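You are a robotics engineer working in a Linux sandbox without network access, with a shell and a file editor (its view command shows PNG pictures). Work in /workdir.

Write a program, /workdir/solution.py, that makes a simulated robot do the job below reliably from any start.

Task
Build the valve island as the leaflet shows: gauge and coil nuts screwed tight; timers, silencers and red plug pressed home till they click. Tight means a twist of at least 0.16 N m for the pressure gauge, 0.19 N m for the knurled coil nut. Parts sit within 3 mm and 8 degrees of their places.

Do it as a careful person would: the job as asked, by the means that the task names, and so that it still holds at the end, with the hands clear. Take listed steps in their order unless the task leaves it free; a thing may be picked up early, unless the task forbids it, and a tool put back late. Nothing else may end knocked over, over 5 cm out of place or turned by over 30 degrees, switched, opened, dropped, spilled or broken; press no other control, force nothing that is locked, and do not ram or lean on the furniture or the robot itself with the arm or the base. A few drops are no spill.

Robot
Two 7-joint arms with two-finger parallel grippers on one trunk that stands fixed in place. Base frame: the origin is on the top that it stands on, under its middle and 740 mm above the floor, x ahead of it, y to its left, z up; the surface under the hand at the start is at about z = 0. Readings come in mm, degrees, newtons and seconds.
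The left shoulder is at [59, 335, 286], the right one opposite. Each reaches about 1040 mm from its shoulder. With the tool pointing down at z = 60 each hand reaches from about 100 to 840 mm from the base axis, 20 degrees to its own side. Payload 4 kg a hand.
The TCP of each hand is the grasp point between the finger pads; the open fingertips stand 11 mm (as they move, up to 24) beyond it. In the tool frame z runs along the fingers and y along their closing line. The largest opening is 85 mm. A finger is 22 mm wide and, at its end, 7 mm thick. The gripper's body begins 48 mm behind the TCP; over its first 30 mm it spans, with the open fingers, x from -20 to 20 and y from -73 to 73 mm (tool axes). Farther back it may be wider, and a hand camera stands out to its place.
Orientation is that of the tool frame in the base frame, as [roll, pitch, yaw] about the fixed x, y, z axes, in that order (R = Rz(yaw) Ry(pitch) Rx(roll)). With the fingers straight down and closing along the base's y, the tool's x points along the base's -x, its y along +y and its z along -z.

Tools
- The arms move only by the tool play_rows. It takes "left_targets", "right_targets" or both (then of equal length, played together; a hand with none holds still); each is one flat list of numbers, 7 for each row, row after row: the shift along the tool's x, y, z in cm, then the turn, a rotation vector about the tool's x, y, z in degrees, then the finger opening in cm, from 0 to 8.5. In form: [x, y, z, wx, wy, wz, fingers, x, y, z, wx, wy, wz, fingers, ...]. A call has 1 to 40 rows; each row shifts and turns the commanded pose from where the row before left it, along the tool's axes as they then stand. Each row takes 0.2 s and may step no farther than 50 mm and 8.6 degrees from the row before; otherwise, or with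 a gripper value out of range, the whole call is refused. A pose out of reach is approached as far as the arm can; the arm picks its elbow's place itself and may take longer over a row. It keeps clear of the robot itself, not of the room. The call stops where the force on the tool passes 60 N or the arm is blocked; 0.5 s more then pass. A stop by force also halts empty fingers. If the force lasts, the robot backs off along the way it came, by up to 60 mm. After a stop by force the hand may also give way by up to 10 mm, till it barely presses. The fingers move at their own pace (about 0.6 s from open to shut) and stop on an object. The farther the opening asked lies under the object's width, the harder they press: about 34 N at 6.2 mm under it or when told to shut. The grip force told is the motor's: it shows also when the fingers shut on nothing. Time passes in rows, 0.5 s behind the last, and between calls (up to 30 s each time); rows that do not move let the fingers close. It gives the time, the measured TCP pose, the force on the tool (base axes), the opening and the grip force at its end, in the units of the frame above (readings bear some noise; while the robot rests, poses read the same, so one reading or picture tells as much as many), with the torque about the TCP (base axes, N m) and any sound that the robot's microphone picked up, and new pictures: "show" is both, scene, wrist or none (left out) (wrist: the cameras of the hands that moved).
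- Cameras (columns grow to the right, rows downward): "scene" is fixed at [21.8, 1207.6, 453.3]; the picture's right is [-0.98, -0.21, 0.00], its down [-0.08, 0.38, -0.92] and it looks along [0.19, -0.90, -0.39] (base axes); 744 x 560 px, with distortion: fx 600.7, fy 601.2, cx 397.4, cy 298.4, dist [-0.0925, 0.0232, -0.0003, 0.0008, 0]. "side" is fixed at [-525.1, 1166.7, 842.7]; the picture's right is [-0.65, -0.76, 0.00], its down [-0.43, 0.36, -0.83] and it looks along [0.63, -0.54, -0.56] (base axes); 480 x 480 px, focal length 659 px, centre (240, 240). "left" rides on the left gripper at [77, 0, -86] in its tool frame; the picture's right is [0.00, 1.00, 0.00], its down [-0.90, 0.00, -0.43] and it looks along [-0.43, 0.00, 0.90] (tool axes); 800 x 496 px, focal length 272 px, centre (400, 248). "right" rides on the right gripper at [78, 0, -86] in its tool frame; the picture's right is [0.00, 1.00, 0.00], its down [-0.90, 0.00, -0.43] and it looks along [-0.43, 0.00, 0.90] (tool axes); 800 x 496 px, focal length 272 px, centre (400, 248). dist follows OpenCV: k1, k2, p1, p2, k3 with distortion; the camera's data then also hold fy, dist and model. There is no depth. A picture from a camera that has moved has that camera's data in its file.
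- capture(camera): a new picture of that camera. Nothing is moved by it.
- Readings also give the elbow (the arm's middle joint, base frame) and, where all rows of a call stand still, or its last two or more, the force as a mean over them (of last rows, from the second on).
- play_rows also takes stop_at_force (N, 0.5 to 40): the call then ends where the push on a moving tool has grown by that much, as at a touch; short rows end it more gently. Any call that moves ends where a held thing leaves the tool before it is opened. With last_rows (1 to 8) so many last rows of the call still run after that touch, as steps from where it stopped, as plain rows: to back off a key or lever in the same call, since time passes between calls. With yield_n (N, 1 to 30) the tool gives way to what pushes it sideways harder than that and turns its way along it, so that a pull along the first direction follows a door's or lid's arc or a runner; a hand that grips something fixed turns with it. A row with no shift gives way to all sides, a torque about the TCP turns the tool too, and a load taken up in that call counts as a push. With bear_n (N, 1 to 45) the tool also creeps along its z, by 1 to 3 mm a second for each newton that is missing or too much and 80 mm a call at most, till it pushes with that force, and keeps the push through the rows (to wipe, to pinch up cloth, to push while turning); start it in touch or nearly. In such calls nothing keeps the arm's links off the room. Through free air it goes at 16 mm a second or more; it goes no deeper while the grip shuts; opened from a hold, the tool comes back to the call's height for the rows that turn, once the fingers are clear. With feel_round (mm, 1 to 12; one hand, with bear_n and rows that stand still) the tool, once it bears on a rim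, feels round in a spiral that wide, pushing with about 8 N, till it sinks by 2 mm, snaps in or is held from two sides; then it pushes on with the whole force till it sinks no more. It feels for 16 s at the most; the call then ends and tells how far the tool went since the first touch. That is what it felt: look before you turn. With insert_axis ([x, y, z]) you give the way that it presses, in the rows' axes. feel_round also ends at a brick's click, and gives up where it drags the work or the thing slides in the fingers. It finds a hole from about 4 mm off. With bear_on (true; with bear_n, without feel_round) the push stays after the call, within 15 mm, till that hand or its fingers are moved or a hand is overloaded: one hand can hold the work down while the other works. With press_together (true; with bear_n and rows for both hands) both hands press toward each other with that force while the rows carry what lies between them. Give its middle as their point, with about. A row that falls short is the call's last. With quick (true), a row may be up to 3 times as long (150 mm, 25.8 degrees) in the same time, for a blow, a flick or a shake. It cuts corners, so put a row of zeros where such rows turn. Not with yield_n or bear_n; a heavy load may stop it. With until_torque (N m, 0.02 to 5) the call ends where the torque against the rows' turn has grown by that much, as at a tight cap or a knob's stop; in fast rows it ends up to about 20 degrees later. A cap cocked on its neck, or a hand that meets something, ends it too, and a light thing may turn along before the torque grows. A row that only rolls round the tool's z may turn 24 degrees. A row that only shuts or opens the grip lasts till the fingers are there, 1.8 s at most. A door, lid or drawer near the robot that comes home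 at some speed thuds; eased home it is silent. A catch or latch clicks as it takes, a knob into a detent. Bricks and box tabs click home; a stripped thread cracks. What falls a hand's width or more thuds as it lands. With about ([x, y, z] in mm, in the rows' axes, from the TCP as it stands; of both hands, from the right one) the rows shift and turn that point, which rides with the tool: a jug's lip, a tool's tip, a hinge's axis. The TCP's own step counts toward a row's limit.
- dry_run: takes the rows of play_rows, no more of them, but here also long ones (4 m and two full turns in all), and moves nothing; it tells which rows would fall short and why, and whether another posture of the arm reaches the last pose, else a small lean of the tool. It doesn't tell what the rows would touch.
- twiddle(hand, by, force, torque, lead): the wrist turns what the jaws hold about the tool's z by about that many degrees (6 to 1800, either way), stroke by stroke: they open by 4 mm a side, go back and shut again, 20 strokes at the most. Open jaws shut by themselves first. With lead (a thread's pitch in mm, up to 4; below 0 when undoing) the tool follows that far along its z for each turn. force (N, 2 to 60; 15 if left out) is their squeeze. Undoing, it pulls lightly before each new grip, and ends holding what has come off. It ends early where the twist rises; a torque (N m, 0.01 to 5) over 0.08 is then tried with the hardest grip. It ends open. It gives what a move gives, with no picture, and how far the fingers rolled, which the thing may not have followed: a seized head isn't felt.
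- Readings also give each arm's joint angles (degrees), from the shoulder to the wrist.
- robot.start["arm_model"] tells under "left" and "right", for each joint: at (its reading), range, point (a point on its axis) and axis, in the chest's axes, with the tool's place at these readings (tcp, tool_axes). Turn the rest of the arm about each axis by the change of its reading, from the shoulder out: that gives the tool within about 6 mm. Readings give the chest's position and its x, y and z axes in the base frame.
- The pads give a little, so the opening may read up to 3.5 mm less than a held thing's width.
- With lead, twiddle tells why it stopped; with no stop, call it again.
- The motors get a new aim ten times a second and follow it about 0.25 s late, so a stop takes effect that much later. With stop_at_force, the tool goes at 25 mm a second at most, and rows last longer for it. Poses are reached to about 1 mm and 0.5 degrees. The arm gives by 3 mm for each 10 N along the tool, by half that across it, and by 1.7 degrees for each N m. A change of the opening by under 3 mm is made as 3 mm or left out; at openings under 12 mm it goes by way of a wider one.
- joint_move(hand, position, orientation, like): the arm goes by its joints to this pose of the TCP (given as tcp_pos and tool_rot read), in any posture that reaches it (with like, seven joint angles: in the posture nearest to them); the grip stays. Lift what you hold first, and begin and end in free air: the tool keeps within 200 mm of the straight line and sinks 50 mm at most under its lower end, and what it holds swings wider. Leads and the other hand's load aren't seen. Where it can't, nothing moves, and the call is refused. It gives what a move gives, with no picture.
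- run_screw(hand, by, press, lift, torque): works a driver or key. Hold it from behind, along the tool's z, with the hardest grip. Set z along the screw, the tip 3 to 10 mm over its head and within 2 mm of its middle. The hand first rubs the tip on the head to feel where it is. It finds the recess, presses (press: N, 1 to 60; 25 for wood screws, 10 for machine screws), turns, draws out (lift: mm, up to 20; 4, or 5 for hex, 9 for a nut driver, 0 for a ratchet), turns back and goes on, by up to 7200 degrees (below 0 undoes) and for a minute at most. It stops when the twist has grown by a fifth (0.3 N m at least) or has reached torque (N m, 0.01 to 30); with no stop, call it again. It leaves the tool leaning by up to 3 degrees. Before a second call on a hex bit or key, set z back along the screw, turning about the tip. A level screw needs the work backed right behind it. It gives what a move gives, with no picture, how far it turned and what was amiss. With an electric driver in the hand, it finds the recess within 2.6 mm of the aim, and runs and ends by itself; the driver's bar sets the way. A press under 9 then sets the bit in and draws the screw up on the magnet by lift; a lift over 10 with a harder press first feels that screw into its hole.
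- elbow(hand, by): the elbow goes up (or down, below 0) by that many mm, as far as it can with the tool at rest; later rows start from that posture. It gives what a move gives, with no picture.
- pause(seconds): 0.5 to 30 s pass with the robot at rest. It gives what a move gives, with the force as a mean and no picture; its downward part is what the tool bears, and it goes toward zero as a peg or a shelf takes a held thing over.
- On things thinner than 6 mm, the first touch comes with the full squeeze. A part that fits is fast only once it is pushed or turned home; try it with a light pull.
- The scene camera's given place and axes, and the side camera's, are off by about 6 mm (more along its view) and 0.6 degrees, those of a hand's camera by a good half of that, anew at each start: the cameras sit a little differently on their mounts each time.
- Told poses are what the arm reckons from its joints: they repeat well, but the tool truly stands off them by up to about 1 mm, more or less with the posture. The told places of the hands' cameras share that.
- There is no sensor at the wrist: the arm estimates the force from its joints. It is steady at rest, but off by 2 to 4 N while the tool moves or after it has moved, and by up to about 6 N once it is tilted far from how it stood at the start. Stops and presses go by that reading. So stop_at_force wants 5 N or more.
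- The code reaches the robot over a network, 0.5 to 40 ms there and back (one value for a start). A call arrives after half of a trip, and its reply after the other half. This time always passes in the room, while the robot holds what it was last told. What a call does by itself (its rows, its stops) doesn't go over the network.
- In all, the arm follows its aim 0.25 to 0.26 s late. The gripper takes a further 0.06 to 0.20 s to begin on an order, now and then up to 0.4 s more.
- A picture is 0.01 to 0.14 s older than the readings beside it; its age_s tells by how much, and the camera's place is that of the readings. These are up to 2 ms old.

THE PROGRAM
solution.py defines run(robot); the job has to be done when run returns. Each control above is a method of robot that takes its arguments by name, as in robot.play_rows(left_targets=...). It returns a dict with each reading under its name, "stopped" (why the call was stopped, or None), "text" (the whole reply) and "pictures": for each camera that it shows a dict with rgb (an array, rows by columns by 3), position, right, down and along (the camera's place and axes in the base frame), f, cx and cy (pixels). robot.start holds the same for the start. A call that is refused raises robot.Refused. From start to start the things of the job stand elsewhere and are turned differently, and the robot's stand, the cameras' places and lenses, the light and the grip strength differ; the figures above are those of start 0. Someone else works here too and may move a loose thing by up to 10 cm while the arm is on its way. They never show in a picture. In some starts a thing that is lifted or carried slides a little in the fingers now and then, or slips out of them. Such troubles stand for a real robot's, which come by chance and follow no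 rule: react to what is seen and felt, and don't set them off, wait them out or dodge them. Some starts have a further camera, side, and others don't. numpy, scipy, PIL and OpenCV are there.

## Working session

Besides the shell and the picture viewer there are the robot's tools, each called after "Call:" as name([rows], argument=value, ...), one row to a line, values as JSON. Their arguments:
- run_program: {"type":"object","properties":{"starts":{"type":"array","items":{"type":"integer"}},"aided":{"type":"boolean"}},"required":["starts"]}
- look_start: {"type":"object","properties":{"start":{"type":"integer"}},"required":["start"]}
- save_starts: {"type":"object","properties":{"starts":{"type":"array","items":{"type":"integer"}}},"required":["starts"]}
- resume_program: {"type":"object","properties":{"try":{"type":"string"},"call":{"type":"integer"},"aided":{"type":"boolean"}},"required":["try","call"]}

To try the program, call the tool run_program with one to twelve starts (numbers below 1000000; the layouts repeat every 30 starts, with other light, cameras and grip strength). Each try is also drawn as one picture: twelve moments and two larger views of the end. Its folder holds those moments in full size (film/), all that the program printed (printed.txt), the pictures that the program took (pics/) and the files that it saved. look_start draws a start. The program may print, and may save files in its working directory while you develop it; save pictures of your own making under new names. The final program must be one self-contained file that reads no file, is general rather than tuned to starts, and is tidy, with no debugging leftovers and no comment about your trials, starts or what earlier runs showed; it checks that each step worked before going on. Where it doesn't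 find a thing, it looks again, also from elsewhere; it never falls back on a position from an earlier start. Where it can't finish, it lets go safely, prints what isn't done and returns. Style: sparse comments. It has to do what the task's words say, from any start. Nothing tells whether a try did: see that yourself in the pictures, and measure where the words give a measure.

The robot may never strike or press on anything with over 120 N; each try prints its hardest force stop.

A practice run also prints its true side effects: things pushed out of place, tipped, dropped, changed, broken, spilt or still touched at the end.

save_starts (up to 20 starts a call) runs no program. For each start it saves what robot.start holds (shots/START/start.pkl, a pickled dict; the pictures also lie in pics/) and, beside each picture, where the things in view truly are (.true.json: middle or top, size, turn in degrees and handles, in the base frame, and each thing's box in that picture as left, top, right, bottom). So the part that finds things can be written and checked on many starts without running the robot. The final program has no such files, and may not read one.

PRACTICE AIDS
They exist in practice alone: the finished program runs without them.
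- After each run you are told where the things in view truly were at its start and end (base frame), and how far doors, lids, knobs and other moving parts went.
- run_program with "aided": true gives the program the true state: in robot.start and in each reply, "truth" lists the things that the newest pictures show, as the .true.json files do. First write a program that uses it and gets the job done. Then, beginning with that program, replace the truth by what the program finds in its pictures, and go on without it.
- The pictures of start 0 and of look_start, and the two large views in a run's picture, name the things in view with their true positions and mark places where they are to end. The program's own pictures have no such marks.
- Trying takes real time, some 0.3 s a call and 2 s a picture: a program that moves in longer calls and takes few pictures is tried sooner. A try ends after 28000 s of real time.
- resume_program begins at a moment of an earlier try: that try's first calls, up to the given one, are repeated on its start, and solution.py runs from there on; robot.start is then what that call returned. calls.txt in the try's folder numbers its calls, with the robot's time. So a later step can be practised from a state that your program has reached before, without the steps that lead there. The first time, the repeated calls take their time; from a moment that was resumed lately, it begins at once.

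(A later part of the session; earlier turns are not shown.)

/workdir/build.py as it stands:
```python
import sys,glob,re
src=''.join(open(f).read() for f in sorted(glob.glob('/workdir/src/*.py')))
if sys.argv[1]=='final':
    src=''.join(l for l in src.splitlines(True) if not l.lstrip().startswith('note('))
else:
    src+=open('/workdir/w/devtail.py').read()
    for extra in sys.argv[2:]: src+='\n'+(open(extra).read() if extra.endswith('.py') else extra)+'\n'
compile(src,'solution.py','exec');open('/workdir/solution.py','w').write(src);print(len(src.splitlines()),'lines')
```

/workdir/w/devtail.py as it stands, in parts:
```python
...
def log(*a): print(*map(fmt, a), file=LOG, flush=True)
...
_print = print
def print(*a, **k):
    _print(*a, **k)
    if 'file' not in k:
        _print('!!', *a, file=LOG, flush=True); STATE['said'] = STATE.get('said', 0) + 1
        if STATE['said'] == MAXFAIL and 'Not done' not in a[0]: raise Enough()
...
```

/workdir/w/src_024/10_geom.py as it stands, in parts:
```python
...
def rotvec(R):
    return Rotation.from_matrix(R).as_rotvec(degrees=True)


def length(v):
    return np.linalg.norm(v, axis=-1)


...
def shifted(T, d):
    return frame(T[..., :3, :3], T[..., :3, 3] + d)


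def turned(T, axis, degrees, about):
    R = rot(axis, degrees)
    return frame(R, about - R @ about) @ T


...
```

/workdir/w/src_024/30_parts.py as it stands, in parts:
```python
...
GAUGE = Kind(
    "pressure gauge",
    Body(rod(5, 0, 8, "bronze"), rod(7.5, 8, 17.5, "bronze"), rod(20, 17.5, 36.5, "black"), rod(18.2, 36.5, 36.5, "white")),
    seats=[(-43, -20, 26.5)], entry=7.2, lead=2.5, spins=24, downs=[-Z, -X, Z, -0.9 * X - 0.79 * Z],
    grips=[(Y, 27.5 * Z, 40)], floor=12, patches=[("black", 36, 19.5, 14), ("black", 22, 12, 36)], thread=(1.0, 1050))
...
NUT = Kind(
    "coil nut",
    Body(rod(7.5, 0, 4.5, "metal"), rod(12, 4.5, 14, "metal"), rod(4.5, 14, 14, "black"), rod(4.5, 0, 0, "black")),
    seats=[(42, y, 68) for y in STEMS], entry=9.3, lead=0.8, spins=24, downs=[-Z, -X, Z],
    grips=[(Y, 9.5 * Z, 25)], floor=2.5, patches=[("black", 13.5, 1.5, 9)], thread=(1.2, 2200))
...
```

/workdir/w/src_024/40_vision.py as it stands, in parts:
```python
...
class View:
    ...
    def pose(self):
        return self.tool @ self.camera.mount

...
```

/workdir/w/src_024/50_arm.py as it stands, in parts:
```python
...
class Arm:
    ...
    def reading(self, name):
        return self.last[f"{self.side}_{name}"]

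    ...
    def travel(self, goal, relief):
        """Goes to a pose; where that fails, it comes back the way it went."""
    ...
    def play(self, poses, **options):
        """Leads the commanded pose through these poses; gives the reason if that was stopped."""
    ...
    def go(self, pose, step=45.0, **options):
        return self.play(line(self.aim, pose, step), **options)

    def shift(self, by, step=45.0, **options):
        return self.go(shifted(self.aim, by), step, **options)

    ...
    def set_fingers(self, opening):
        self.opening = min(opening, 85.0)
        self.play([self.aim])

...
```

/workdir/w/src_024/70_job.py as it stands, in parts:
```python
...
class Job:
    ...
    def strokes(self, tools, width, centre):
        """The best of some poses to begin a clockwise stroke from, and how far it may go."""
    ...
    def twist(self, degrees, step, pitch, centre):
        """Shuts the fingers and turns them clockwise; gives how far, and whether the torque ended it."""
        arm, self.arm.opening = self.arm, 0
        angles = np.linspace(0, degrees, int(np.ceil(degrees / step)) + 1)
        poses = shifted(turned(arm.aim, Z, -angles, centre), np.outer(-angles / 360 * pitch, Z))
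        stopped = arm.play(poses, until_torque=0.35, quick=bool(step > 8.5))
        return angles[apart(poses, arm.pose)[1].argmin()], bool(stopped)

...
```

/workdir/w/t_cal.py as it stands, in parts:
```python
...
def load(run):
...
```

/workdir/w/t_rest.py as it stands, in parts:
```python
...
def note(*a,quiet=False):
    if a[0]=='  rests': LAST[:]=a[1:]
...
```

```bash
cd /workdir && n=$(grep -n '!!' runs/024_start23/log.txt | head -1 | cut -d: -f1); sed -n "$((n-14)),$((n+12))p" runs/024_start23/log.txt | grep -v '^      judged' | cut -c1-260; echo; for k in 1 3; do n=$(grep -n '!!' runs/024_start18/log.txt | sed -n ${k}p | cut -d: -f1); sed -n "$((n-8)),$((n+3))p" runs/024_start18/log.txt | grep -v '^      judged' | cut -c1-260; echo; done
```

```text
   . 369 t869 r n3 [199.8,228.2,85.6] e [0.1,0.4,0.3] 0.1 F [-0.2,-0.2,1.9] Tz 0.23 w 15.60 q [104,46,11,106,77,34,45]
   . 370 t870 r n2 [199.8,227.2,81.9] e [0.1,-0.6,0.1] 0.1 F [0.8,-0.1,1.3] Tz 0.22 w 15.60 q [104,46,12,106,77,33,44]
   . 371 t872 r n9 [199.1,227.7,71.4] e [-0.6,-0.1,0.1] 0.1 F [0.3,-2.3,-0.5] Tz 0.53 w 15.60 q [103,48,11,106,79,34,42]
enter [-0.49,-0.13,-7.87] 
   . 372 t875 r n12 [199.9,227.8,65.6] e [0.8,0.1,9.5] 1.0 F [-1.9,-7.2,16.6] Tz 0.31 w 15.60 q [103,49,10,106,82,35,38] heard: snap
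   . 373 t876 r n1 [199.8,227.7,65.6] e [-0.1,-0.1,0.0] 0.0 F [-1.2,-2.3,0.1] Tz 0.27 w 15.60 q [103,49,9,106,82,35,38]
let go at -1.31 True
   . 374 t877 r n1 [199.7,227.7,65.4] e [-0.2,-0.1,-0.2] 0.0 F [-1.4,-1.5,-1.1] Tz 0.38 w 21.10 q [103,49,9,106,82,35,38]
   . 375 t878 r n2 [199.7,228.0,121.2] e [-0.2,0.2,0.6] 0.1 F [-1.6,0.4,0.5] Tz 0.16 w 21.10 q [101,42,6,106,75,39,49]
== checkpoint 375 fitted 11 cpu 102
pick right silencer [236.24,303.08,7.77] cost 93.48 <[245.7, 298.4, 29.3] z[0.23, -0.11, -0.97] x[-0.87, 0.43, -0.26]> [80.0,66.0,47.0,-15.0,71.0,-68.0] None 15 5
   . 376 t886 r n28 [211.1,247.5,135.0] e [-34.6,-50.9,50.7] 23.6 F [-1.3,-2.3,2.3] Tz 0.15 w 21.10 q [78,50,-4,62,13,72,45]
   . 377 t892 r n25 [199.2,227.8,120.5] e [-0.5,-0.2,-0.7] 0.4 F [-1.4,-0.6,-0.2] Tz 0.31 w 21.10 q [101,42,7,106,75,39,49]
trouble 
!! Trying again: the right hand didn't get to its place.
   . 378 t893 r n2 [199.3,227.7,176.2] e [-0.4,-0.3,0.0] 0.3 F [-0.8,0.9,-0.5] Tz 0.18 w 21.10 q [99,35,3,104,68,43,60]
== checkpoint 378 fitted 11 cpu 105
pick right silencer [236.24,303.08,7.77] cost 94.48 <[245.7, 298.4, 29.3] z[0.23, -0.11, -0.97] x[0.87, -0.43, 0.26]> [80.0,66.0,47.0,-15.0,71.0,112.0] None 15 5
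   . 379 t902 r n32 [245.5,299.6,84.2] e [-0.2,1.2,-0.1] 0.6 F [-2.3,-0.8,2.5] Tz 0.26 w 21.10 q [92,65,35,46,-17,77,-97]
view 47 <[245.5, 299.6, 84.2] z[0.24, -0.11, -0.96] x[0.86, -0.43, 0.26]> [0.04,0.05,0.05] [-0.39,2.45,-0.02]
  rests 0:0.36 0:0.33 1:0.15

   . 73 t185 l n1 [420.8,596.5,75.0] e [0.4,-0.6,0.2] 0.2 F [-0.1,0.8,0.7] Tz 0.06 w 40.50 q [-54,39,-26,104,24,42,17]
   . 74 t187 l n6 [420.3,597.4,46.1] e [-0.1,0.3,-0.7] 0.2 F [-0.6,0.4,0.5] Tz -0.02 w 40.50 q [-53,42,-24,105,26,38,16]
   . 75 t188 l n2 [419.8,597.3,37.6] e [-0.6,0.2,-0.2] 0.2 F [-0.5,0.0,0.9] Tz 0.05 w 40.50 q [-52,43,-23,105,26,37,16]
   . 76 t189 l n1 [420.8,596.8,33.7] e [0.4,-0.3,0.9] 0.2 F [-0.2,0.3,0.6] Tz -0.06 w 40.50 q [-52,43,-23,106,26,36,15]
   . 77 t190 l n1 [420.8,596.6,33.6] e [0.4,-0.5,0.8] 0.2 F [-0.2,0.2,0.6] Tz -0.08 w 29.90 q [-52,43,-23,106,26,36,15]
put True <[302.2, 508.8, 32.1] z[-0.0, 0.0, 1.0] x[1.0, 0.0, 0.0]> cost 6.45 <[295.8, 508.9, 65.5] z[0.0, -0.0, -1.0] x[-1.0, -0.0, -0.0]> [37.0,25.0,133.0,-0.0,22.0,-143.0]
   . 78 t192 l n29 [385.9,571.6,122.6] e [90.1,62.7,-0.2] 127.5 F [-0.7,0.2,-1.1] Tz -0.15 w 0.00 q [-47,28,-14,110,9,43,-25] STOP the held thing left the tool; the co
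trouble 
!! Trying again: the coil slipped out of the fingers.
   . 79 t193 l n2 [385.9,571.7,177.3] e [0.0,0.1,-0.3] 0.1 F [-0.7,-0.4,0.7] Tz -0.04 w 0.00 q [-47,22,-14,106,7,53,-23]
== checkpoint 79 fitted 2 cpu 59
   . 80 t196 l n6 [238.3,574.8,147.4] e [0.0,-1.0,0.4] 0.4 F [-1.0,1.3,-0.1] Tz -0.03 w 0.00 q [-66,22,-6,115,-6,56,-26]

   . 333 t805 l n1 [409.5,322.7,73.0] e [-0.7,-1.4,0.1] 0.4 F [0.7,0.8,0.3] Tz -0.10 w 36.80 q [3,28,3,123,-2,29,-29]
   . 334 t806 l n6 [409.9,324.1,44.1] e [-0.3,0.0,-0.8] 0.3 F [0.8,-0.3,0.0] Tz 0.05 w 36.80 q [3,32,3,124,-3,24,-28]
   . 335 t807 l n2 [410.0,324.3,36.5] e [-0.2,0.2,0.6] 0.3 F [0.2,1.5,1.4] Tz 0.12 w 36.80 q [3,33,2,124,-3,22,-28]
   . 336 t808 l n2 [410.0,324.2,30.9] e [-0.2,0.1,0.0] 0.4 F [-0.3,1.8,0.9] Tz -0.04 w 36.80 q [3,34,2,124,-3,22,-28]
   . 337 t809 l n1 [410.1,324.1,30.7] e [-0.1,0.0,-0.2] 0.4 F [-0.3,1.8,0.9] Tz -0.04 w 26.90 q [3,34,2,124,-3,22,-28]
put True <[270.2, 508.8, 52.1] z[-0.0, 0.0, 1.0] x[1.0, 0.0, 0.0]> cost 7.00 <[270.1, 508.8, 82.7] z[0.0, -0.0, -1.0] x[1.0, 0.0, 0.0]> [40.0,21.0,135.0,-0.0,24.0,41.0]
   . 338 t812 l n11 [314.5,478.0,138.5] e [44.4,-30.8,36.3] 7.3 F [-0.6,0.1,0.4] Tz -0.08 w 0.00 q [-32,14,-1,128,0,38,23] STOP the held thing left the tool; the co
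trouble 
!! Trying again: the timer slipped out of the fingers.
== checkpoint 338 fitted 9 cpu 94
   . 339 t814 l n1 [287.3,479.2,145.3] e [0.1,-0.7,0.5] 0.2 F [1.1,0.1,0.1] Tz -0.21 w 0.00 q [-35,10,-2,131,0,39,33]
view 47 <[287.3, 479.2, 145.3] z[0.0, 0.0, -1.0] x[1.0, 0.0, 0.0]> [0.01,-0.12,-0.02] [1.23,0.42,-0.39]
```

```bash
cd /workdir && for r in runs/02[34]_start*; do echo -n "$(basename $r): "; grep -E '^stroke' $r/log.txt | awk '{print $6}' | sort -n | awk '{a[NR]=$1} END{print a[1], a[int(NR/2)], a[NR]}'; done 2>/dev/null | paste - - -; grep -E '^stroke' runs/024_start22/log.txt | sed -n 16,38p | cut -c1-100
```

```text
023_start1: -0.75, 0.02, 0.31,	023_start10:   	023_start11: -0.21, 0.07, 0.36,
023_start13: -0.22, 0.02, 0.44,	023_start15: -0.32, -0.12, 0.24,	023_start16: -0.38, -0.16, 0.17,
023_start2: -0.49, -0.13, 0.45,	023_start27: -0.47, -0.09, 0.21,	023_start3: -0.25, 0.07, 0.78,
023_start5: -0.12, 0.04, 0.3,	023_start7: -0.08, 0.17, 0.43,	023_start9: -0.26, 0.06, 0.33,
024_start10: -0.22, 0.01, 0.45,	024_start18: -0.28, -0.05, 0.26,	024_start19: -0.55, -0.11, 0.15,
024_start20: 0.07, 0.38, 0.82,	024_start22: -0.2, 0.04, 0.57,	024_start23: -0.55, -0.19, 0.03,
024_start24: -0.12, 0.15, 0.48,	024_start25: -0.2, 0.03, 0.34,	024_start26: -0.29, 0.12, 0.47,
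024_start29: -0.36, 0.02, 0.38,	024_start9: -0.15, 0.1, 0.38,	
stroke 300.00 False 1727.95 [0.28, 0.09, -0.08] 27.70 
stroke 300.00 False 1427.95 [0.15, -0.03, -0.16] 27.70 
stroke 300.00 False 1127.95 [0.09, 0.29, -0.14] 28.00 
stroke 300.00 False 827.95 [0.22, -0.02, -0.16] 27.90 
stroke 300.00 False 527.95 [-0.02, 0.03, -0.23] 27.30 
stroke 300.00 False 227.95 [0.31, -0.06, -0.11] 26.90 
stroke 230.77 True -2.82 [0.16, 0.08, -0.19] 27.70 
stroke 120.00 False -122.82 [0.12, -0.1, -0.06] 27.60 
stroke 300.00 False -422.82 [-0.16, 0.0, -0.04] 27.90 
stroke 300.00 False -722.82 [0.2, 0.12, -0.05] 27.50 
stroke 300.00 False 1726.59 [0.29, 0.09, -0.12] 27.30 
stroke 300.00 False 1426.59 [0.21, -0.04, -0.13] 28.10 
stroke 300.00 False 1126.59 [0.15, 0.14, -0.32] 28.20 
stroke 300.00 False 826.59 [0.24, 0.04, -0.27] 28.10 
stroke 300.00 False 526.59 [0.21, 0.03, -0.01] 28.50 
stroke 300.00 False 226.59 [0.31, -0.02, -0.24] 27.90 
stroke 300.00 False -73.41 [0.18, 0.0, -0.01] 27.60 
stroke 0.00 True -73.41 [0.27, -0.14, -0.26] 27.60 
stroke 0.00 True -73.41 [0.31, -0.06, -0.04] 27.70 
stroke 15.00 True -88.41 [0.1, -0.08, -0.25] 27.40 
```

```bash
cd /workdir && for r in runs/0{18,19,23,24}_start*; do echo -n "$(basename $r): "; grep -E '^stroke' $r/log.txt | awk '{print $8}' | sort -n | awk '{a[NR]=$1} END{print a[int(NR/2)]}'; done 2>/dev/null | paste - - - - -; echo; for r in runs/024_start*; do echo "$(basename $r): "; grep -E '^stroke' $r/log.txt | tr -d '[],' | awk '{f=$8; if($4>100 && $3=="False"){a+=$7;n++} else if($4<-100&&$3=="False"){b+=$7;m++} else if($3=="True" && $4<100){c+=$7;k++}} END{printf "   grip %s free %.2f (n=%d)  slipping %.2f (n=%d) stopped %.2f (n=%d)\n", f, a/n, n, m?b/m:0, m, c/k, k}'; done | paste - -
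```

```text
018_start1: 	018_start12: 43.60	018_start13: 32.90	018_start17: 41.80	018_start28: 36.70
018_start4: 41.70	018_start6: 35.80	018_start8: 42.50	019_start0: 33.70	019_start1: 39.80
019_start12: 43.90	019_start13: 32.80	019_start14: 42.70	019_start17: 41.70	019_start21: 34.80
019_start27: 30.80	019_start28: 36.80	019_start4: 41.80	019_start7: 32.70	019_start8: 42.70
023_start1: 39.80	023_start10: 	023_start11: 32.70	023_start13: 32.80	023_start15: 34.80
023_start16: 35.80	023_start2: 31.60	023_start27: 30.80	023_start3: 35.80	023_start5: 33.70
023_start7: 32.80	023_start9: 41.80	024_start10: 39.60	024_start18: 29.80	024_start19: 31.70
024_start20: 41.70	024_start22: 27.60	024_start23: 26.80	024_start24: 41.60	024_start25: 28.70
024_start26: 29.80	024_start29: 35.90	024_start9: 41.80		

024_start10: 	   grip 39.90 free -0.06 (n=20)  slipping 0.00 (n=0) stopped -0.22 (n=12)
024_start18: 	   grip 29.60 free -0.03 (n=20)  slipping 0.14 (n=1) stopped -0.12 (n=18)
024_start19: 	   grip 32.00 free 0.00 (n=21)  slipping 0.07 (n=1) stopped -0.13 (n=13)
024_start20: 	   grip 41.60 free 0.30 (n=20)  slipping 0.00 (n=0) stopped -0.00 (n=12)
024_start22: 	   grip 27.40 free -0.15 (n=20)  slipping -0.05 (n=3) stopped -0.25 (n=10)
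024_start23: 	   grip 26.80 free 0.08 (n=20)  slipping 0.08 (n=1) stopped -0.02 (n=16)
024_start24: 	   grip 41.80 free -0.04 (n=20)  slipping 0.00 (n=0) stopped -0.16 (n=12)
024_start25: 	   grip 28.40 free -0.06 (n=20)  slipping 0.31 (n=1) stopped -0.15 (n=15)
024_start26: 	   grip 29.70 free 0.15 (n=21)  slipping 0.16 (n=1) stopped 0.05 (n=21)
024_start29: 	   grip 36.10 free -0.01 (n=20)  slipping 0.00 (n=0) stopped -0.19 (n=12)
024_start9: 	   grip 41.40 free 0.08 (n=20)  slipping 0.00 (n=0) stopped -0.17 (n=12)
```

```bash
cd /workdir && grep '== checkpoint' runs/024_start22/log.txt | tr '\n' ';'; cat > w/x_tight.py <<'EOF'
RESUME=('024_start22', CALL)
def _run(robot):
    job = Job(robot); note("begin", job); st = job.station; arm = job.arm
    def yaws():
        t = robot.capture(camera='scene').get('truth') or []
        t2 = robot.capture(camera=arm.side).get('truth') or []
        return sorted({(round(o['centre'][1]), round(o['centre'][2], 2), round(o['yaw'], 1)) for o in t + t2 if o['name'] in ('knurled coil nut', 'pressure gauge')})
    for part in [p for p in st.fitted if p.kind.thread]:
        kind, seat = part.kind, part.pose
        width, axial = kind.widths[0], kind.grasps[kind.grasps[:, 2, 2] < -0.99]
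        st.fitted.remove(part)
        start, room = job.strokes((shifted(seat, Z) @ kind.twins[:, None] @ axial).reshape(-1, 4, 4), width, seat[:3, 3])
        st.fitted.append(part)
        start = turned(start, Z, -room / 2, seat[:3, 3])
        arm.opening = width + 10
        job.travel(shifted(start, 35 * Z)); arm.go(start, 5, stop_at_force=12)
        _print(kind.name, seat[:3, 3].round(), yaws())
        for torque in (0.2, 0.26):
            arm.last = robot.twiddle(hand=arm.side, by=60, torque=torque, lead=kind.thread[0])
            _print('  ', torque, [x[:260] for x in arm.last['text'].split('\n') if not x.startswith(('left', 'right', 'chest', 't:', 'truth'))], yaws())
            arm.aim = arm.pose
        arm.opening = width + 10
        arm.shift(55 * Z)
EOF
```

```text
== checkpoint 0 fitted 0 cpu 0;== checkpoint 15 fitted 0 cpu 10;== checkpoint 21 fitted 0 cpu 47;== checkpoint 53 fitted 1 cpu 48;== checkpoint 69 fitted 2 cpu 49;== checkpoint 85 fitted 3 cpu 51;== checkpoint 103 fitted 4 cpu 52;== checkpoint 144 fitted 5 cpu 53;== checkpoint 188 fitted 6 cpu 55;== checkpoint 230 fitted 7 cpu 56;== checkpoint 248 fitted 8 cpu 57;== checkpoint 265 fitted 9 cpu 57;== checkpoint 282 fitted 10 cpu 58;== checkpoint 315 fitted 11 cpu 66;== checkpoint 330 fitted 11 cpu 70;== checkpoint 353 fitted 12 cpu 71;== checkpoint 368 fitted 12 cpu 75;
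```

```bash
cd /workdir && sed -i 's/CALL)/230)/' w/x_tight.py && python build.py dev w/x_tight.py && python - <<'EOF'
import pickle,glob
d=pickle.load(open(sorted(glob.glob('/workdir/runs/024_start22/view*.pkl'))[20],'rb'))
print(d['truth'][0])
EOF
grep -E '^ *230' runs/024_start22/calls.txt | cut -c1-150
```

```text
1715 lines
{'name': 'black solenoid coil', 'centre': [287.0, 271.0, 50.0], 'size': [30.0, 62.0, 36.0], 'yaw': -90.0, 'tilt': 0, 'foot_top_z': [32.0, 68.0]}
230 648.7 s play_rows
```

Call:
resume_program(try="024_start22", call=230, aided=true)

```text
start 22: the program ran to its end; ended at 772 s after 45 calls; force stops 0; side effects: none; picture: runs/025_start22/film.png
truly, at the start (base frame, mm): black solenoid coil middle [436.0, 326.0, 18.0], turned -59.0 degrees; black solenoid coil middle [359.0, 171.0, 18.0], turned -23.0 degrees; black solenoid coil middle [443.0, 200.0, 18.0], turned 96.0 degrees; bronze silencer middle [378.0, 442.0, 8.0], turned -152.0 degrees; bronze silencer middle [443.0, 107.0, 8.0], turned 83.0 degrees; red blanking plug middle [270.0, 436.0, 7.0], turned 147.0 degrees; pressure gauge middle [149.0, 139.0, 19.0], turned 14.0 degrees; knurled coil nut middle [319.0, 49.0, 7.0], turned -24.0 degrees; yellow cycle timer middle [446.0, 17.0, 15.0], turned -162.0 degrees; knurled coil nut middle [310.0, -3.0, 7.0], turned 89.0 degrees; yellow cycle timer middle [126.0, -60.0, 15.0], turned 116.0 degrees; knurled coil nut middle [394.0, -25.0, 7.0], turned -171.0 degrees; yellow cycle timer middle [241.0, 12.0, 15.0], turned 3.0 degrees; brass thumb nut middle [392.0, -100.0, 7.0], turned 180.0 degrees; leaflet middle [614.0, 215.0, 133.0], turned -90.0 degrees; brass anvil middle [331.0, -115.0, 8.0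], turned -90.0 degrees
truly, at the end (base frame, mm): black solenoid coil middle [286.0, 271.0, 50.0], turned -90.0 degrees; black solenoid coil middle [287.0, 215.0, 50.0], turned -91.0 degrees; black solenoid coil middle [286.0, 159.0, 50.0], turned -90.0 degrees; bronze silencer middle [378.0, 442.0, 8.0], turned -152.0 degrees; bronze silencer middle [443.0, 107.0, 8.0], turned 83.0 degrees; red blanking plug middle [270.0, 436.0, 7.0], turned 147.0 degrees; pressure gauge middle [217.0, 195.0, 45.0], turned 17.0 degrees; knurled coil nut middle [302.0, 215.0, 75.0], turned -79.0 degrees; yellow cycle timer middle [446.0, 17.0, 15.0], turned -162.0 degrees; knurled coil nut middle [302.0, 271.0, 75.0], turned 67.0 degrees; yellow cycle timer middle [126.0, -60.0, 15.0], turned 116.0 degrees; knurled coil nut middle [302.0, 159.0, 75.0], turned -14.0 degrees; yellow cycle timer middle [241.0, 12.0, 15.0], turned 3.0 degrees; brass thumb nut middle [392.0, -100.0, 7.0], turned 180.0 degrees; brass anvil middle [331.0, -115.0, 8.0], turned -90.0 degrees; leaflet middle [614.0, 215.0, 133.0], turned -90.0 degrees
pressure gauge [217. 195.  26.] [(159, 75.0, -14.0), (195, 45.0, 20.0), (215, 75.0, -79.0), (271, 75.0, 68.0)]
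   0.2 ['fingers rolled: 0.0', 'strokes: 2', 'stopped: the twist at the wrist rose to the torque asked for'] [(159, 75.0, -14.0), (195, 45.0, 19.0), (215, 75.0, -79.0), (271, 75.0, 68.0)]
   0.26 ['fingers rolled: 1.0', 'strokes: 2', 'stopped: the twist at the wrist rose to the torque asked for'] [(159, 75.0, -14.0), (195, 45.0, 17.0), (215, 75.0, -79.0), (271, 75.0, 68.0)]
coil nut [301. 271.  68.] [(159, 75.0, -14.0), (195, 45.0, 17.0), (215, 75.0, -79.0), (271, 75.0, 68.0)]
   0.2 ['fingers rolled: 21.0', 'strokes: 2', 'stopped: the twist at the wrist rose to the torque asked for'] [(159, 75.0, -14.0), (195, 45.0, 17.0), (215, 75.0, -79.0), (271, 75.0, 67.0)]
   0.26 ['fingers rolled: 29.0', 'strokes: 2', 'stopped: the twist at the wrist rose to the torque asked for'] [(159, 75.0, -14.0), (195, 45.0, 17.0), (215, 75.0, -79.0), (271, 75.0, 67.0)]
coil nut [302. 215.  68.] [(159, 75.0, -14.0), (195, 45.0, 17.0), (215, 75.0, -79.0), (271, 75.0, 67.0)]
   0.2 ['fingers rolled: 21.0', 'strokes: 2', 'stopped: the twist at the wrist rose to the torque asked for'] [(159, 75.0, -14.0), (195, 45.0, 17.0), (215, 75.0, -79.0), (271, 75.0, 67.0)]
   0.26 ['fingers rolled: 1.0', 'strokes: 2', 'stopped: the twist at the wrist rose to the torque asked for'] [(159, 75.0, -14.0), (195, 45.0, 17.0), (215, 75.0, -79.0), (271, 75.0, 67.0)]
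coil nut [301. 158.  68.] [(159, 75.0, -14.0), (195, 45.0, 17.0), (215, 75.0, -79.0), (271, 75.0, 67.0)]
   0.2 ['fingers rolled: 1.0', 'strokes: 2', 'stopped: the twist at the wrist rose to the torque asked for'] [(159, 75.0, -14.0), (195, 45.0, 17.0), (215, 75.0, -79.0), (271, 75.0, 67.0)]
   0.26 ['fingers rolled: 1.0', 'strokes: 2', 'stopped: the twist at the wrist rose to the torque asked for'] [(159, 75.0, -14.0), (195, 45.0, 17.0), (215, 75.0, -79.0), (271, 75.0, 67.0)]
```

```bash
cd /workdir && cat > w/x_tight.py <<'EOF'
RESUME=('024_start22', 230)
def _run(robot):
    job = Job(robot); note("begin", job); st = job.station; arm = job.arm
    def yaws():
        t2 = robot.capture(camera=arm.side).get('truth') or []
        return [o['yaw'] for o in t2 if o['name'] in ('pressure gauge',)]
    def said(): return [x[:120] for x in arm.last['text'].split('\n') if not x.startswith(('left', 'right', 'chest', 't:', 'truth'))]
    for part in [p for p in st.fitted if p.kind is GAUGE]:
        kind, seat = part.kind, part.pose
        width, axial = kind.widths[0], kind.grasps[kind.grasps[:, 2, 2] < -0.99]
        st.fitted.remove(part)
        start, room = job.strokes((shifted(seat, Z) @ kind.twins[:, None] @ axial).reshape(-1, 4, 4), width, seat[:3, 3])
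        st.fitted.append(part)
        start = turned(start, Z, -room / 2, seat[:3, 3])
        arm.opening = width + 10
        job.travel(shifted(start, 35 * Z)); arm.go(start, 5, stop_at_force=12)
        _print(kind.name, yaws())
        for force in (8, 12, 16):
            arm.last = robot.twiddle(hand=arm.side, by=30, force=force)
            _print('  force', force, said(), yaws())
            arm.aim = arm.pose; arm.opening = width + 10; arm.go(start)
        for k in range(5):
            r = job.twist(60, 7.5, 1.0, seat[:3, 3]); T = arm.reading('wrist_torque')[2]
            arm.set_fingers(width + 10); _print('  stroke', r, T, arm.reading('wrist_torque')[2], yaws()); arm.go(start)
        for force in (6, 9, 12, 16, 20, 26):
            arm.last = robot.twiddle(hand=arm.side, by=-20, force=force)
            _print('  undo', force, said(), yaws())
            arm.aim = arm.pose; arm.set_fingers(width + 10); arm.go(start)
        arm.shift(55 * Z)
EOF
python build.py dev w/x_tight.py
```

```text
1721 lines
```

Call:
resume_program(try="024_start22", call=230, aided=true)

```text
start 22: the program ran to its end; ended at 794 s after 58 calls; force stops 0; side effects: none; picture: runs/026_start22/film.png
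truly, at the start (base frame, mm): black solenoid coil middle [436.0, 326.0, 18.0], turned -59.0 degrees; black solenoid coil middle [359.0, 171.0, 18.0], turned -23.0 degrees; black solenoid coil middle [443.0, 200.0, 18.0], turned 96.0 degrees; bronze silencer middle [378.0, 442.0, 8.0], turned -152.0 degrees; bronze silencer middle [443.0, 107.0, 8.0], turned 83.0 degrees; red blanking plug middle [270.0, 436.0, 7.0], turned 147.0 degrees; pressure gauge middle [149.0, 139.0, 19.0], turned 14.0 degrees; knurled coil nut middle [319.0, 49.0, 7.0], turned -24.0 degrees; yellow cycle timer middle [446.0, 17.0, 15.0], turned -162.0 degrees; knurled coil nut middle [310.0, -3.0, 7.0], turned 89.0 degrees; yellow cycle timer middle [126.0, -60.0, 15.0], turned 116.0 degrees; knurled coil nut middle [394.0, -25.0, 7.0], turned -171.0 degrees; yellow cycle timer middle [241.0, 12.0, 15.0], turned 3.0 degrees; brass thumb nut middle [392.0, -100.0, 7.0], turned 180.0 degrees; leaflet middle [614.0, 215.0, 133.0], turned -90.0 degrees; brass anvil middle [331.0, -115.0, 8.0], turned -90.0 degrees
truly, at the end (base frame, mm): black solenoid coil middle [287.0, 271.0, 50.0], turned -90.0 degrees; black solenoid coil middle [287.0, 215.0, 50.0], turned -91.0 degrees; black solenoid coil middle [286.0, 159.0, 50.0], turned -90.0 degrees; bronze silencer middle [378.0, 442.0, 8.0], turned -152.0 degrees; bronze silencer middle [443.0, 107.0, 8.0], turned 83.0 degrees; red blanking plug middle [270.0, 436.0, 7.0], turned 147.0 degrees; pressure gauge middle [217.0, 195.0, 45.0], turned 140.0 degrees; knurled coil nut middle [302.0, 215.0, 75.0], turned -79.0 degrees; yellow cycle timer middle [446.0, 17.0, 15.0], turned -162.0 degrees; knurled coil nut middle [302.0, 271.0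, 75.0], turned 68.0 degrees; yellow cycle timer middle [126.0, -60.0, 15.0], turned 116.0 degrees; knurled coil nut middle [302.0, 159.0, 75.0], turned -14.0 degrees; yellow cycle timer middle [241.0, 12.0, 15.0], turned 3.0 degrees; blue riser middle [215.0, -132.0, 32.0], turned -90.0 degrees; blue riser middle [270.0, -132.0, 32.0], turned -90.0 degrees; brass anvil middle [331.0, -115.0, 8.0], turned -90.0 degrees
pressure gauge [20.0]
  force 8 ['fingers rolled: 29.0', 'strokes: 3'] [15.0]
  force 12 ['fingers rolled: 18.0', 'strokes: 4', 'stopped: it turns too hard, or the strokes slip, at about 0.76 N m'] [17.0]
  force 16 ['fingers rolled: 29.0', 'strokes: 3', 'stopped: it turns too hard, or the strokes slip, at about 0.79 N m'] [15.0]
  stroke (np.float64(0.0), True) -0.46 -0.26 [20.0]
  stroke (np.float64(7.5), True) -0.34 -0.18 [19.0]
  stroke (np.float64(7.5), True) -0.53 -0.28 [21.0]
  stroke (np.float64(7.5), True) -0.55 -0.25 [20.0]
  stroke (np.float64(7.5), True) -0.34 -0.09 [20.0]
  undo 6 ['fingers rolled: -20.0', 'strokes: 1'] [40.0]
  undo 9 ['fingers rolled: -20.0', 'strokes: 1'] [60.0]
  undo 12 ['fingers rolled: -20.0', 'strokes: 1'] [80.0]
  undo 16 ['fingers rolled: -20.0', 'strokes: 1'] [100.0]
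  undo 20 ['fingers rolled: -20.0', 'strokes: 1'] [120.0]
  undo 26 ['fingers rolled: -20.0', 'strokes: 1'] [140.0]
```

```bash
cd /workdir && cat > w/x_tight.py <<'EOF'
RESUME=('024_start22', 230)
def _run(robot):
    job = Job(robot); note("begin", job); st = job.station; arm = job.arm
    for part in [p for p in st.fitted if p.kind.thread][:3]:
        kind, seat = part.kind, part.pose
        def yaws():
            t2 = robot.capture(camera=arm.side).get('truth') or []
            return [o['yaw'] for o in t2 if length(np.array(o['centre'][:2]) - seat[:2, 3]) < 3]
        width, axial = kind.widths[0], kind.grasps[kind.grasps[:, 2, 2] < -0.99]
        st.fitted.remove(part)
        start, room = job.strokes((shifted(seat, Z) @ kind.twins[:, None] @ axial).reshape(-1, 4, 4), width, seat[:3, 3])
        st.fitted.append(part)
        start = turned(start, Z, -room / 2, seat[:3, 3])
        arm.opening = width + 10
        job.travel(shifted(start, 35 * Z)); arm.go(start, 5, stop_at_force=12)
        def show(tag, look=True):
            log('X', kind.name, tag, 'tool %.1f' % rotvec(arm.pose[:3, :3] @ start[:3, :3].T)[2], 'Tz', arm.reading('wrist_torque')[2], 'w', arm.reading('grip_width'), yaws() if look else '')
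        show('open'); arm.set_fingers(0); show('shut')
        for a in [1, 2, 3, 4, 6, 8, 10, 14, 18, 24, 20, 16, 12, 10, 8, 6, 5, 4, 3, 2, 1, 0, -1, -2, -3, -4, -5, -6, -8, -10, -12]:
            arm.play([turned(start, Z, a, seat[:3, 3])] * 3); show(a, a % 2 == 0)
        arm.set_fingers(width + 10); show('open')
        arm.shift(55 * Z)
EOF
python build.py dev w/x_tight.py
```

```text
1714 lines
```

Call:
resume_program(try="024_start22", call=230, aided=true)

```text
start 22: the program ran to its end; ended at 781 s after 187 calls; force stops 0; side effects: none; picture: runs/027_start22/film.png
truly, at the start (base frame, mm): black solenoid coil middle [436.0, 326.0, 18.0], turned -59.0 degrees; black solenoid coil middle [359.0, 171.0, 18.0], turned -23.0 degrees; black solenoid coil middle [443.0, 200.0, 18.0], turned 96.0 degrees; bronze silencer middle [378.0, 442.0, 8.0], turned -152.0 degrees; bronze silencer middle [443.0, 107.0, 8.0], turned 83.0 degrees; red blanking plug middle [270.0, 436.0, 7.0], turned 147.0 degrees; pressure gauge middle [149.0, 139.0, 19.0], turned 14.0 degrees; knurled coil nut middle [319.0, 49.0, 7.0], turned -24.0 degrees; yellow cycle timer middle [446.0, 17.0, 15.0], turned -162.0 degrees; knurled coil nut middle [310.0, -3.0, 7.0], turned 89.0 degrees; yellow cycle timer middle [126.0, -60.0, 15.0], turned 116.0 degrees; knurled coil nut middle [394.0, -25.0, 7.0], turned -171.0 degrees; yellow cycle timer middle [241.0, 12.0, 15.0], turned 3.0 degrees; brass thumb nut middle [392.0, -100.0, 7.0], turned 180.0 degrees; leaflet middle [614.0, 215.0, 133.0], turned -90.0 degrees; brass anvil middle [331.0, -115.0, 8.0], turned -90.0 degrees
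truly, at the end (base frame, mm): black solenoid coil middle [286.0, 271.0, 50.0], turned -90.0 degrees; black solenoid coil middle [287.0, 215.0, 50.0], turned -91.0 degrees; black solenoid coil middle [286.0, 159.0, 50.0], turned -90.0 degrees; bronze silencer middle [378.0, 442.0, 8.0], turned -152.0 degrees; bronze silencer middle [443.0, 107.0, 8.0], turned 83.0 degrees; red blanking plug middle [270.0, 436.0, 7.0], turned 147.0 degrees; pressure gauge middle [217.0, 195.0, 45.0], turned 15.0 degrees; knurled coil nut middle [302.0, 215.0, 75.0], turned -77.0 degrees; yellow cycle timer middle [446.0, 17.0, 15.0], turned -162.0 degrees; knurled coil nut middle [302.0, 271.0, 75.0], turned 67.0 degrees; yellow cycle timer middle [126.0, -60.0, 15.0], turned 116.0 degrees; knurled coil nut middle [302.0, 159.0, 75.0], turned -14.0 degrees; yellow cycle timer middle [241.0, 12.0, 15.0], turned 3.0 degrees; leaflet middle [614.0, 215.0, 133.0], turned -90.0 degrees; brass thumb nut middle [392.0, -100.0, 7.0], turned 180.0 degrees; brass anvil middle [331.0, -115.0, 8.0], turned -90.0 degrees
```

```bash
cd /workdir && grep '^X' runs/027_start22/log.txt | sed 's/^X //; s/pressure gauge/G/; s/coil nut/N/' | pr -3 -t -w 170
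```

```text
G open tool -0.2 Tz 0.01 w 50.20 [20.0]			 N open tool 0.1 Tz -0.16 w 35.70 [68.0]		  N open tool -0.4 Tz -0.09 w 35.00 [-79.0]
G shut tool -0.3 Tz -0.08 w 39.90 [20.0]		 N shut tool 0.1 Tz -0.11 w 24.70 [68.0]		  N shut tool 0.1 Tz -0.22 w 24.70 [-79.0]
G 1 tool 0.2 Tz -0.38 w 39.90				 N 1 tool 1.0 Tz -0.24 w 24.70				  N 1 tool 0.7 Tz -0.23 w 24.70
G 2 tool 1.2 Tz -0.40 w 39.90 [21.0]			 N 2 tool 2.0 Tz -0.20 w 24.70 [68.0]			  N 2 tool 1.7 Tz -0.09 w 24.70 [-79.0]
G 3 tool 2.3 Tz -0.34 w 39.90				 N 3 tool 3.3 Tz -0.15 w 24.30				  N 3 tool 2.7 Tz -0.23 w 24.70
G 4 tool 3.3 Tz -0.41 w 39.90 [23.0]			 N 4 tool 4.2 Tz -0.21 w 24.30 [68.0]			  N 4 tool 3.6 Tz -0.28 w 24.70 [-78.0]
G 6 tool 5.3 Tz -0.40 w 39.90 [25.0]			 N 6 tool 5.9 Tz -0.20 w 24.30 [68.0]			  N 6 tool 5.9 Tz -0.06 w 24.70 [-78.0]
G 8 tool 7.4 Tz -0.37 w 39.90 [27.0]			 N 8 tool 7.9 Tz -0.29 w 23.90 [68.0]			  N 8 tool 7.7 Tz -0.17 w 24.30 [-78.0]
G 10 tool 9.5 Tz -0.33 w 39.90 [30.0]			 N 10 tool 9.7 Tz -0.23 w 24.30 [69.0]			  N 10 tool 9.8 Tz -0.24 w 24.30 [-78.0]
G 14 tool 13.7 Tz -0.19 w 39.90 [34.0]			 N 14 tool 13.9 Tz -0.31 w 24.30 [72.0]			  N 14 tool 13.5 Tz -0.25 w 24.30 [-78.0]
G 18 tool 17.6 Tz -0.23 w 39.90 [38.0]			 N 18 tool 18.0 Tz -0.24 w 24.30 [76.0]			  N 18 tool 17.4 Tz -0.37 w 24.30 [-76.0]
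G 24 tool 23.9 Tz -0.13 w 39.90 [44.0]			 N 24 tool 24.2 Tz -0.08 w 24.30 [82.0]			  N 24 tool 23.5 Tz -0.26 w 24.30 [-70.0]
G 20 tool 20.2 Tz 0.05 w 39.90 [40.0]			 N 20 tool 20.4 Tz -0.03 w 23.90 [80.0]			  N 20 tool 20.3 Tz -0.02 w 23.90 [-70.0]
G 16 tool 16.0 Tz 0.03 w 39.90 [36.0]			 N 16 tool 16.5 Tz -0.08 w 23.90 [77.0]			  N 16 tool 16.4 Tz 0.01 w 24.30 [-71.0]
G 12 tool 12.2 Tz 0.10 w 39.90 [32.0]			 N 12 tool 12.6 Tz -0.07 w 24.30 [74.0]			  N 12 tool 12.5 Tz 0.08 w 24.30 [-74.0]
G 10 tool 10.1 Tz 0.13 w 39.90 [30.0]			 N 10 tool 10.5 Tz 0.13 w 24.30 [73.0]			  N 10 tool 10.2 Tz 0.17 w 24.30 [-75.0]
G 8 tool 8.1 Tz 0.14 w 39.90 [28.0]			 N 8 tool 8.7 Tz 0.14 w 24.30 [71.0]			  N 8 tool 8.5 Tz 0.21 w 24.70 [-75.0]
G 6 tool 6.3 Tz 0.18 w 39.90 [26.0]			 N 6 tool 6.7 Tz 0.07 w 24.30 [70.0]			  N 6 tool 6.3 Tz 0.08 w 24.70 [-76.0]
G 5 tool 5.3 Tz 0.18 w 39.90				 N 5 tool 5.5 Tz 0.12 w 24.30				  N 5 tool 5.2 Tz 0.24 w 24.70
G 4 tool 4.2 Tz 0.18 w 39.90 [24.0]			 N 4 tool 4.8 Tz 0.15 w 24.30 [69.0]			  N 4 tool 4.2 Tz 0.19 w 24.70 [-76.0]
G 3 tool 3.3 Tz 0.19 w 39.90				 N 3 tool 3.6 Tz 0.08 w 24.30				  N 3 tool 3.4 Tz 0.05 w 24.70
G 2 tool 2.3 Tz 0.16 w 39.90 [22.0]			 N 2 tool 2.9 Tz 0.13 w 24.30 [68.0]			  N 2 tool 2.2 Tz 0.07 w 24.70 [-76.0]
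G 1 tool 1.4 Tz 0.18 w 39.90				 N 1 tool 1.3 Tz 0.09 w 24.70				  N 1 tool 1.3 Tz -0.04 w 24.70
G 0 tool 0.4 Tz 0.18 w 39.90 [20.0]			 N 0 tool 0.6 Tz 0.05 w 24.70 [68.0]			  N 0 tool 0.1 Tz 0.05 w 24.70 [-77.0]
G -1 tool -0.6 Tz 0.21 w 39.90				 N -1 tool -0.5 Tz 0.09 w 24.70				  N -1 tool -0.8 Tz -0.01 w 24.70
G -2 tool -1.6 Tz 0.22 w 39.90 [18.0]			 N -2 tool -1.5 Tz 0.11 w 24.70 [67.0]			  N -2 tool -2.1 Tz -0.01 w 24.70 [-77.0]
G -3 tool -2.6 Tz 0.22 w 39.90				 N -3 tool -2.6 Tz 0.09 w 24.70				  N -3 tool -2.9 Tz -0.08 w 24.70
G -4 tool -3.6 Tz 0.21 w 39.90 [16.0]			 N -4 tool -3.4 Tz 0.00 w 24.70 [67.0]			  N -4 tool -3.8 Tz -0.05 w 24.70 [-77.0]
G -5 tool -4.6 Tz 0.17 w 39.90				 N -5 tool -4.6 Tz 0.09 w 24.70				  N -5 tool -4.9 Tz 0.03 w 24.70
G -6 tool -5.2 Tz 0.47 w 39.90 [15.0]			 N -6 tool -5.3 Tz 0.09 w 24.70 [67.0]			  N -6 tool -5.8 Tz 0.09 w 24.70 [-77.0]
G -8 tool -7.1 Tz 0.44 w 39.90 [15.0]			 N -8 tool -7.6 Tz -0.04 w 24.70 [67.0]			  N -8 tool -7.9 Tz 0.06 w 24.70 [-77.0]
G -10 tool -9.1 Tz 0.45 w 39.90 [15.0]			 N -10 tool -9.4 Tz -0.09 w 24.70 [67.0]		  N -10 tool -9.9 Tz -0.14 w 24.70 [-77.0]
G -12 tool -11.3 Tz 0.38 w 39.90 [15.0]			 N -12 tool -11.7 Tz -0.14 w 24.70 [67.0]		  N -12 tool -12.2 Tz -0.07 w 24.30 [-77.0]
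G open tool -12.3 Tz -0.11 w 50.90 [15.0]		 N open tool -11.7 Tz -0.18 w 35.00 [67.0]		  N open tool -12.2 Tz -0.10 w 35.00 [-77.0]
```

```bash
cd /workdir
cat > w/x_tight.py <<'EOF'
RESUME=('024_start22', 230)
def _run(robot):
    job = Job(robot); note("begin", job); st = job.station; arm = job.arm
    for part in [p for p in st.fitted if p.kind.thread][:]:
        kind, seat = part.kind, part.pose
        c = seat[:3, 3]
        def yaws():
            t2 = robot.capture(camera=arm.side).get('truth') or []
            return [o['yaw'] for o in t2 if length(np.array(o['centre'][:2]) - seat[:2, 3]) < 3]
        def said(): return [x[:90] for x in arm.last['text'].split('\n') if not x.startswith(('left', 'right', 'chest', 't:', 'truth'))]
        width, axial = kind.widths[0], kind.grasps[kind.grasps[:, 2, 2] < -0.99]
        st.fitted.remove(part)
        start, room = job.strokes((shifted(seat, Z) @ kind.twins[:, None] @ axial).reshape(-1, 4, 4), width, seat[:3, 3])
        st.fitted.append(part)
        start = turned(start, Z, -room / 2 + 30, seat[:3, 3])
        arm.opening = width + 10
        job.travel(shifted(start, 35 * Z)); arm.go(start, 5, stop_at_force=12)
        def show(tag):
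            log('X', kind.name, tag, 'F', arm.reading('finger_force'), yaws())
        def stroke(deg, step, dz=0, **o):
            arm.opening = width + 10; arm.go(shifted(start, dz * Z)); arm.opening = 0
            ang = np.linspace(0, deg, int(np.ceil(abs(deg) / step)) + 1)
            arm.play(turned(arm.aim, Z, -ang, c), quick=step > 8.5, **o); T = arm.reading('wrist_torque')[2]
            arm.set_fingers(width + 10)
        show('begin')
        for name, how in [('slow3', lambda: stroke(90, 3)), ('mid8', lambda: stroke(90, 8)), ('fast24', lambda: stroke(90, 24)), ('low', lambda: stroke(90, 8, -2)), ('high', lambda: stroke(90, 8, 3)),
                          ('stop', lambda: stroke(90, 8, until_torque=0.35)), ('tw.3', dict(torque=0.3, lead=kind.thread[0])), ('tw60', dict(force=60))][:: 1 if kind is NUT else 2]:
            stroke(-45, 8); show('  loosened')
            if isinstance(how, dict):
                arm.go(start); arm.last = robot.twiddle(hand=arm.side, by=90, **how); log('X', said()); arm.aim = arm.pose
            else: how()
            show(name)
        arm.set_fingers(width + 10); arm.shift(55 * Z)
EOF
python build.py dev w/x_tight.py
```

```text
1725 lines
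```

Call:
resume_program(try="024_start22", call=230, aided=true)

```text
start 22: the program ran to its end; ended at 1096 s after 238 calls; force stops 0; side effects: none; picture: runs/028_start22/film.png
truly, at the start (base frame, mm): black solenoid coil middle [436.0, 326.0, 18.0], turned -59.0 degrees; black solenoid coil middle [359.0, 171.0, 18.0], turned -23.0 degrees; black solenoid coil middle [443.0, 200.0, 18.0], turned 96.0 degrees; bronze silencer middle [378.0, 442.0, 8.0], turned -152.0 degrees; bronze silencer middle [443.0, 107.0, 8.0], turned 83.0 degrees; red blanking plug middle [270.0, 436.0, 7.0], turned 147.0 degrees; pressure gauge middle [149.0, 139.0, 19.0], turned 14.0 degrees; knurled coil nut middle [319.0, 49.0, 7.0], turned -24.0 degrees; yellow cycle timer middle [446.0, 17.0, 15.0], turned -162.0 degrees; knurled coil nut middle [310.0, -3.0, 7.0], turned 89.0 degrees; yellow cycle timer middle [126.0, -60.0, 15.0], turned 116.0 degrees; knurled coil nut middle [394.0, -25.0, 7.0], turned -171.0 degrees; yellow cycle timer middle [241.0, 12.0, 15.0], turned 3.0 degrees; brass thumb nut middle [392.0, -100.0, 7.0], turned 180.0 degrees; leaflet middle [614.0, 215.0, 133.0], turned -90.0 degrees; brass anvil middle [331.0, -115.0, 8.0], turned -90.0 degrees
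truly, at the end (base frame, mm): black solenoid coil middle [287.0, 271.0, 50.0], turned -90.0 degrees; black solenoid coil middle [287.0, 215.0, 50.0], turned -91.0 degrees; black solenoid coil middle [286.0, 159.0, 50.0], turned -90.0 degrees; bronze silencer middle [378.0, 442.0, 8.0], turned -152.0 degrees; bronze silencer middle [443.0, 107.0, 8.0], turned 83.0 degrees; red blanking plug middle [270.0, 436.0, 7.0], turned 147.0 degrees; pressure gauge middle [217.0, 195.0, 45.0], turned 18.0 degrees; knurled coil nut middle [302.0, 215.0, 75.0], turned -64.0 degrees; yellow cycle timer middle [446.0, 17.0, 15.0], turned -162.0 degrees; knurled coil nut middle [302.0, 271.0, 75.0], turned 81.0 degrees; yellow cycle timer middle [126.0, -60.0, 15.0], turned 116.0 degrees; knurled coil nut middle [302.0, 159.0, 75.0], turned -12.0 degrees; yellow cycle timer middle [241.0, 12.0, 15.0], turned 3.0 degrees; brass thumb nut middle [392.0, -100.0, 7.0], turned 180.0 degrees; brass anvil middle [331.0, -115.0, 8.0], turned -90.0 degrees; leaflet middle [614.0, 215.0, 133.0], turned -90.0 degrees
```

```bash
cd /workdir && grep '^X' runs/028_start22/log.txt | sed 's/^X //; s/pressure gauge/G/; s/coil nut/N/; s/ F [0-9.]*//' | awk '/loosened/{printf "%s -> ", $NF; next} {print}'
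```

```text
G begin [20.0]
[65.0] -> G slow3 [15.0]
[60.0] -> G fast24 [15.0]
[60.0] -> G high [15.0]
[60.0] -> ['fingers rolled: 31.0', 'strokes: 2', 'stopped: the twist at the wrist rose to the torque asked for']
G tw.3 [18.0]
N begin [68.0]
[104.0] -> N slow3 [68.0]
[103.0] -> N mid8 [67.0]
[103.0] -> N fast24 [67.0]
[103.0] -> N low [67.0]
[103.0] -> N high [67.0]
[103.0] -> N stop [69.0]
[104.0] -> ['fingers rolled: 49.0', 'strokes: 2', 'stopped: the twist at the wrist rose to the torque asked for']
N tw.3 [70.0]
[104.0] -> ['fingers rolled: 28.0', 'strokes: 2', 'stopped: it turns too hard, or the strokes slip, at about 0.22 N m']
N tw60 [81.0]
N begin [-79.0]
[-47.0] -> N slow3 [-76.0]
[-47.0] -> N mid8 [-76.0]
[-47.0] -> N fast24 [-76.0]
[-47.0] -> N low [-76.0]
[-47.0] -> N high [-76.0]
[-47.0] -> N stop [-75.0]
[-46.0] -> ['fingers rolled: 53.0', 'strokes: 2', 'stopped: the twist at the wrist rose to the torque asked for']
N tw.3 [-75.0]
[-46.0] -> ['fingers rolled: 35.0', 'strokes: 2', 'stopped: it turns too hard, or the strokes slip, at about 0.24 N m']
N tw60 [-64.0]
N begin [-14.0]
[28.0] -> N slow3 [-13.0]
[28.0] -> N mid8 [-13.0]
[29.0] -> N fast24 [-13.0]
[28.0] -> N low [-13.0]
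[28.0] -> N high [-13.0]
[29.0] -> N stop [0.0]
[45.0] -> ['fingers rolled: 47.0', 'strokes: 2', 'stopped: the twist at the wrist rose to the torque asked for']
N tw.3 [-12.0]
[29.0] -> ['fingers rolled: 90.0', 'strokes: 4']
N tw60 [-12.0]
```

```bash
cd /workdir && python - <<'EOF'
s=open('w/x_tight.py').read()
a=s.index("        def stroke("); 
s=s[:a]+'''        def stroke(deg, step, shut=0):
            arm.opening = width + 10; arm.go(start); arm.opening = shut
            ang = np.linspace(0, deg, int(np.ceil(abs(deg) / step)) + 1)
            arm.play(turned(arm.aim, Z, -ang, c), quick=step > 8.5); F = arm.reading('finger_force')
            arm.set_fingers(width + 10); return F
        show('begin')
        for under in (0.3, 1, 2, 3, 4, 5, 6, 8, width):
            stroke(-45, 8)
            F = stroke(90, 8, width - under); log('X', kind.name, 'under', under, 'force', F, yaws())
        for k in range(2):
            stroke(150, 8); show('more')
        arm.set_fingers(width + 10); arm.shift(55 * Z)
'''
open('w/x_tight.py','w').write(s)
EOF
python build.py dev w/x_tight.py
```

```text
1723 lines
```

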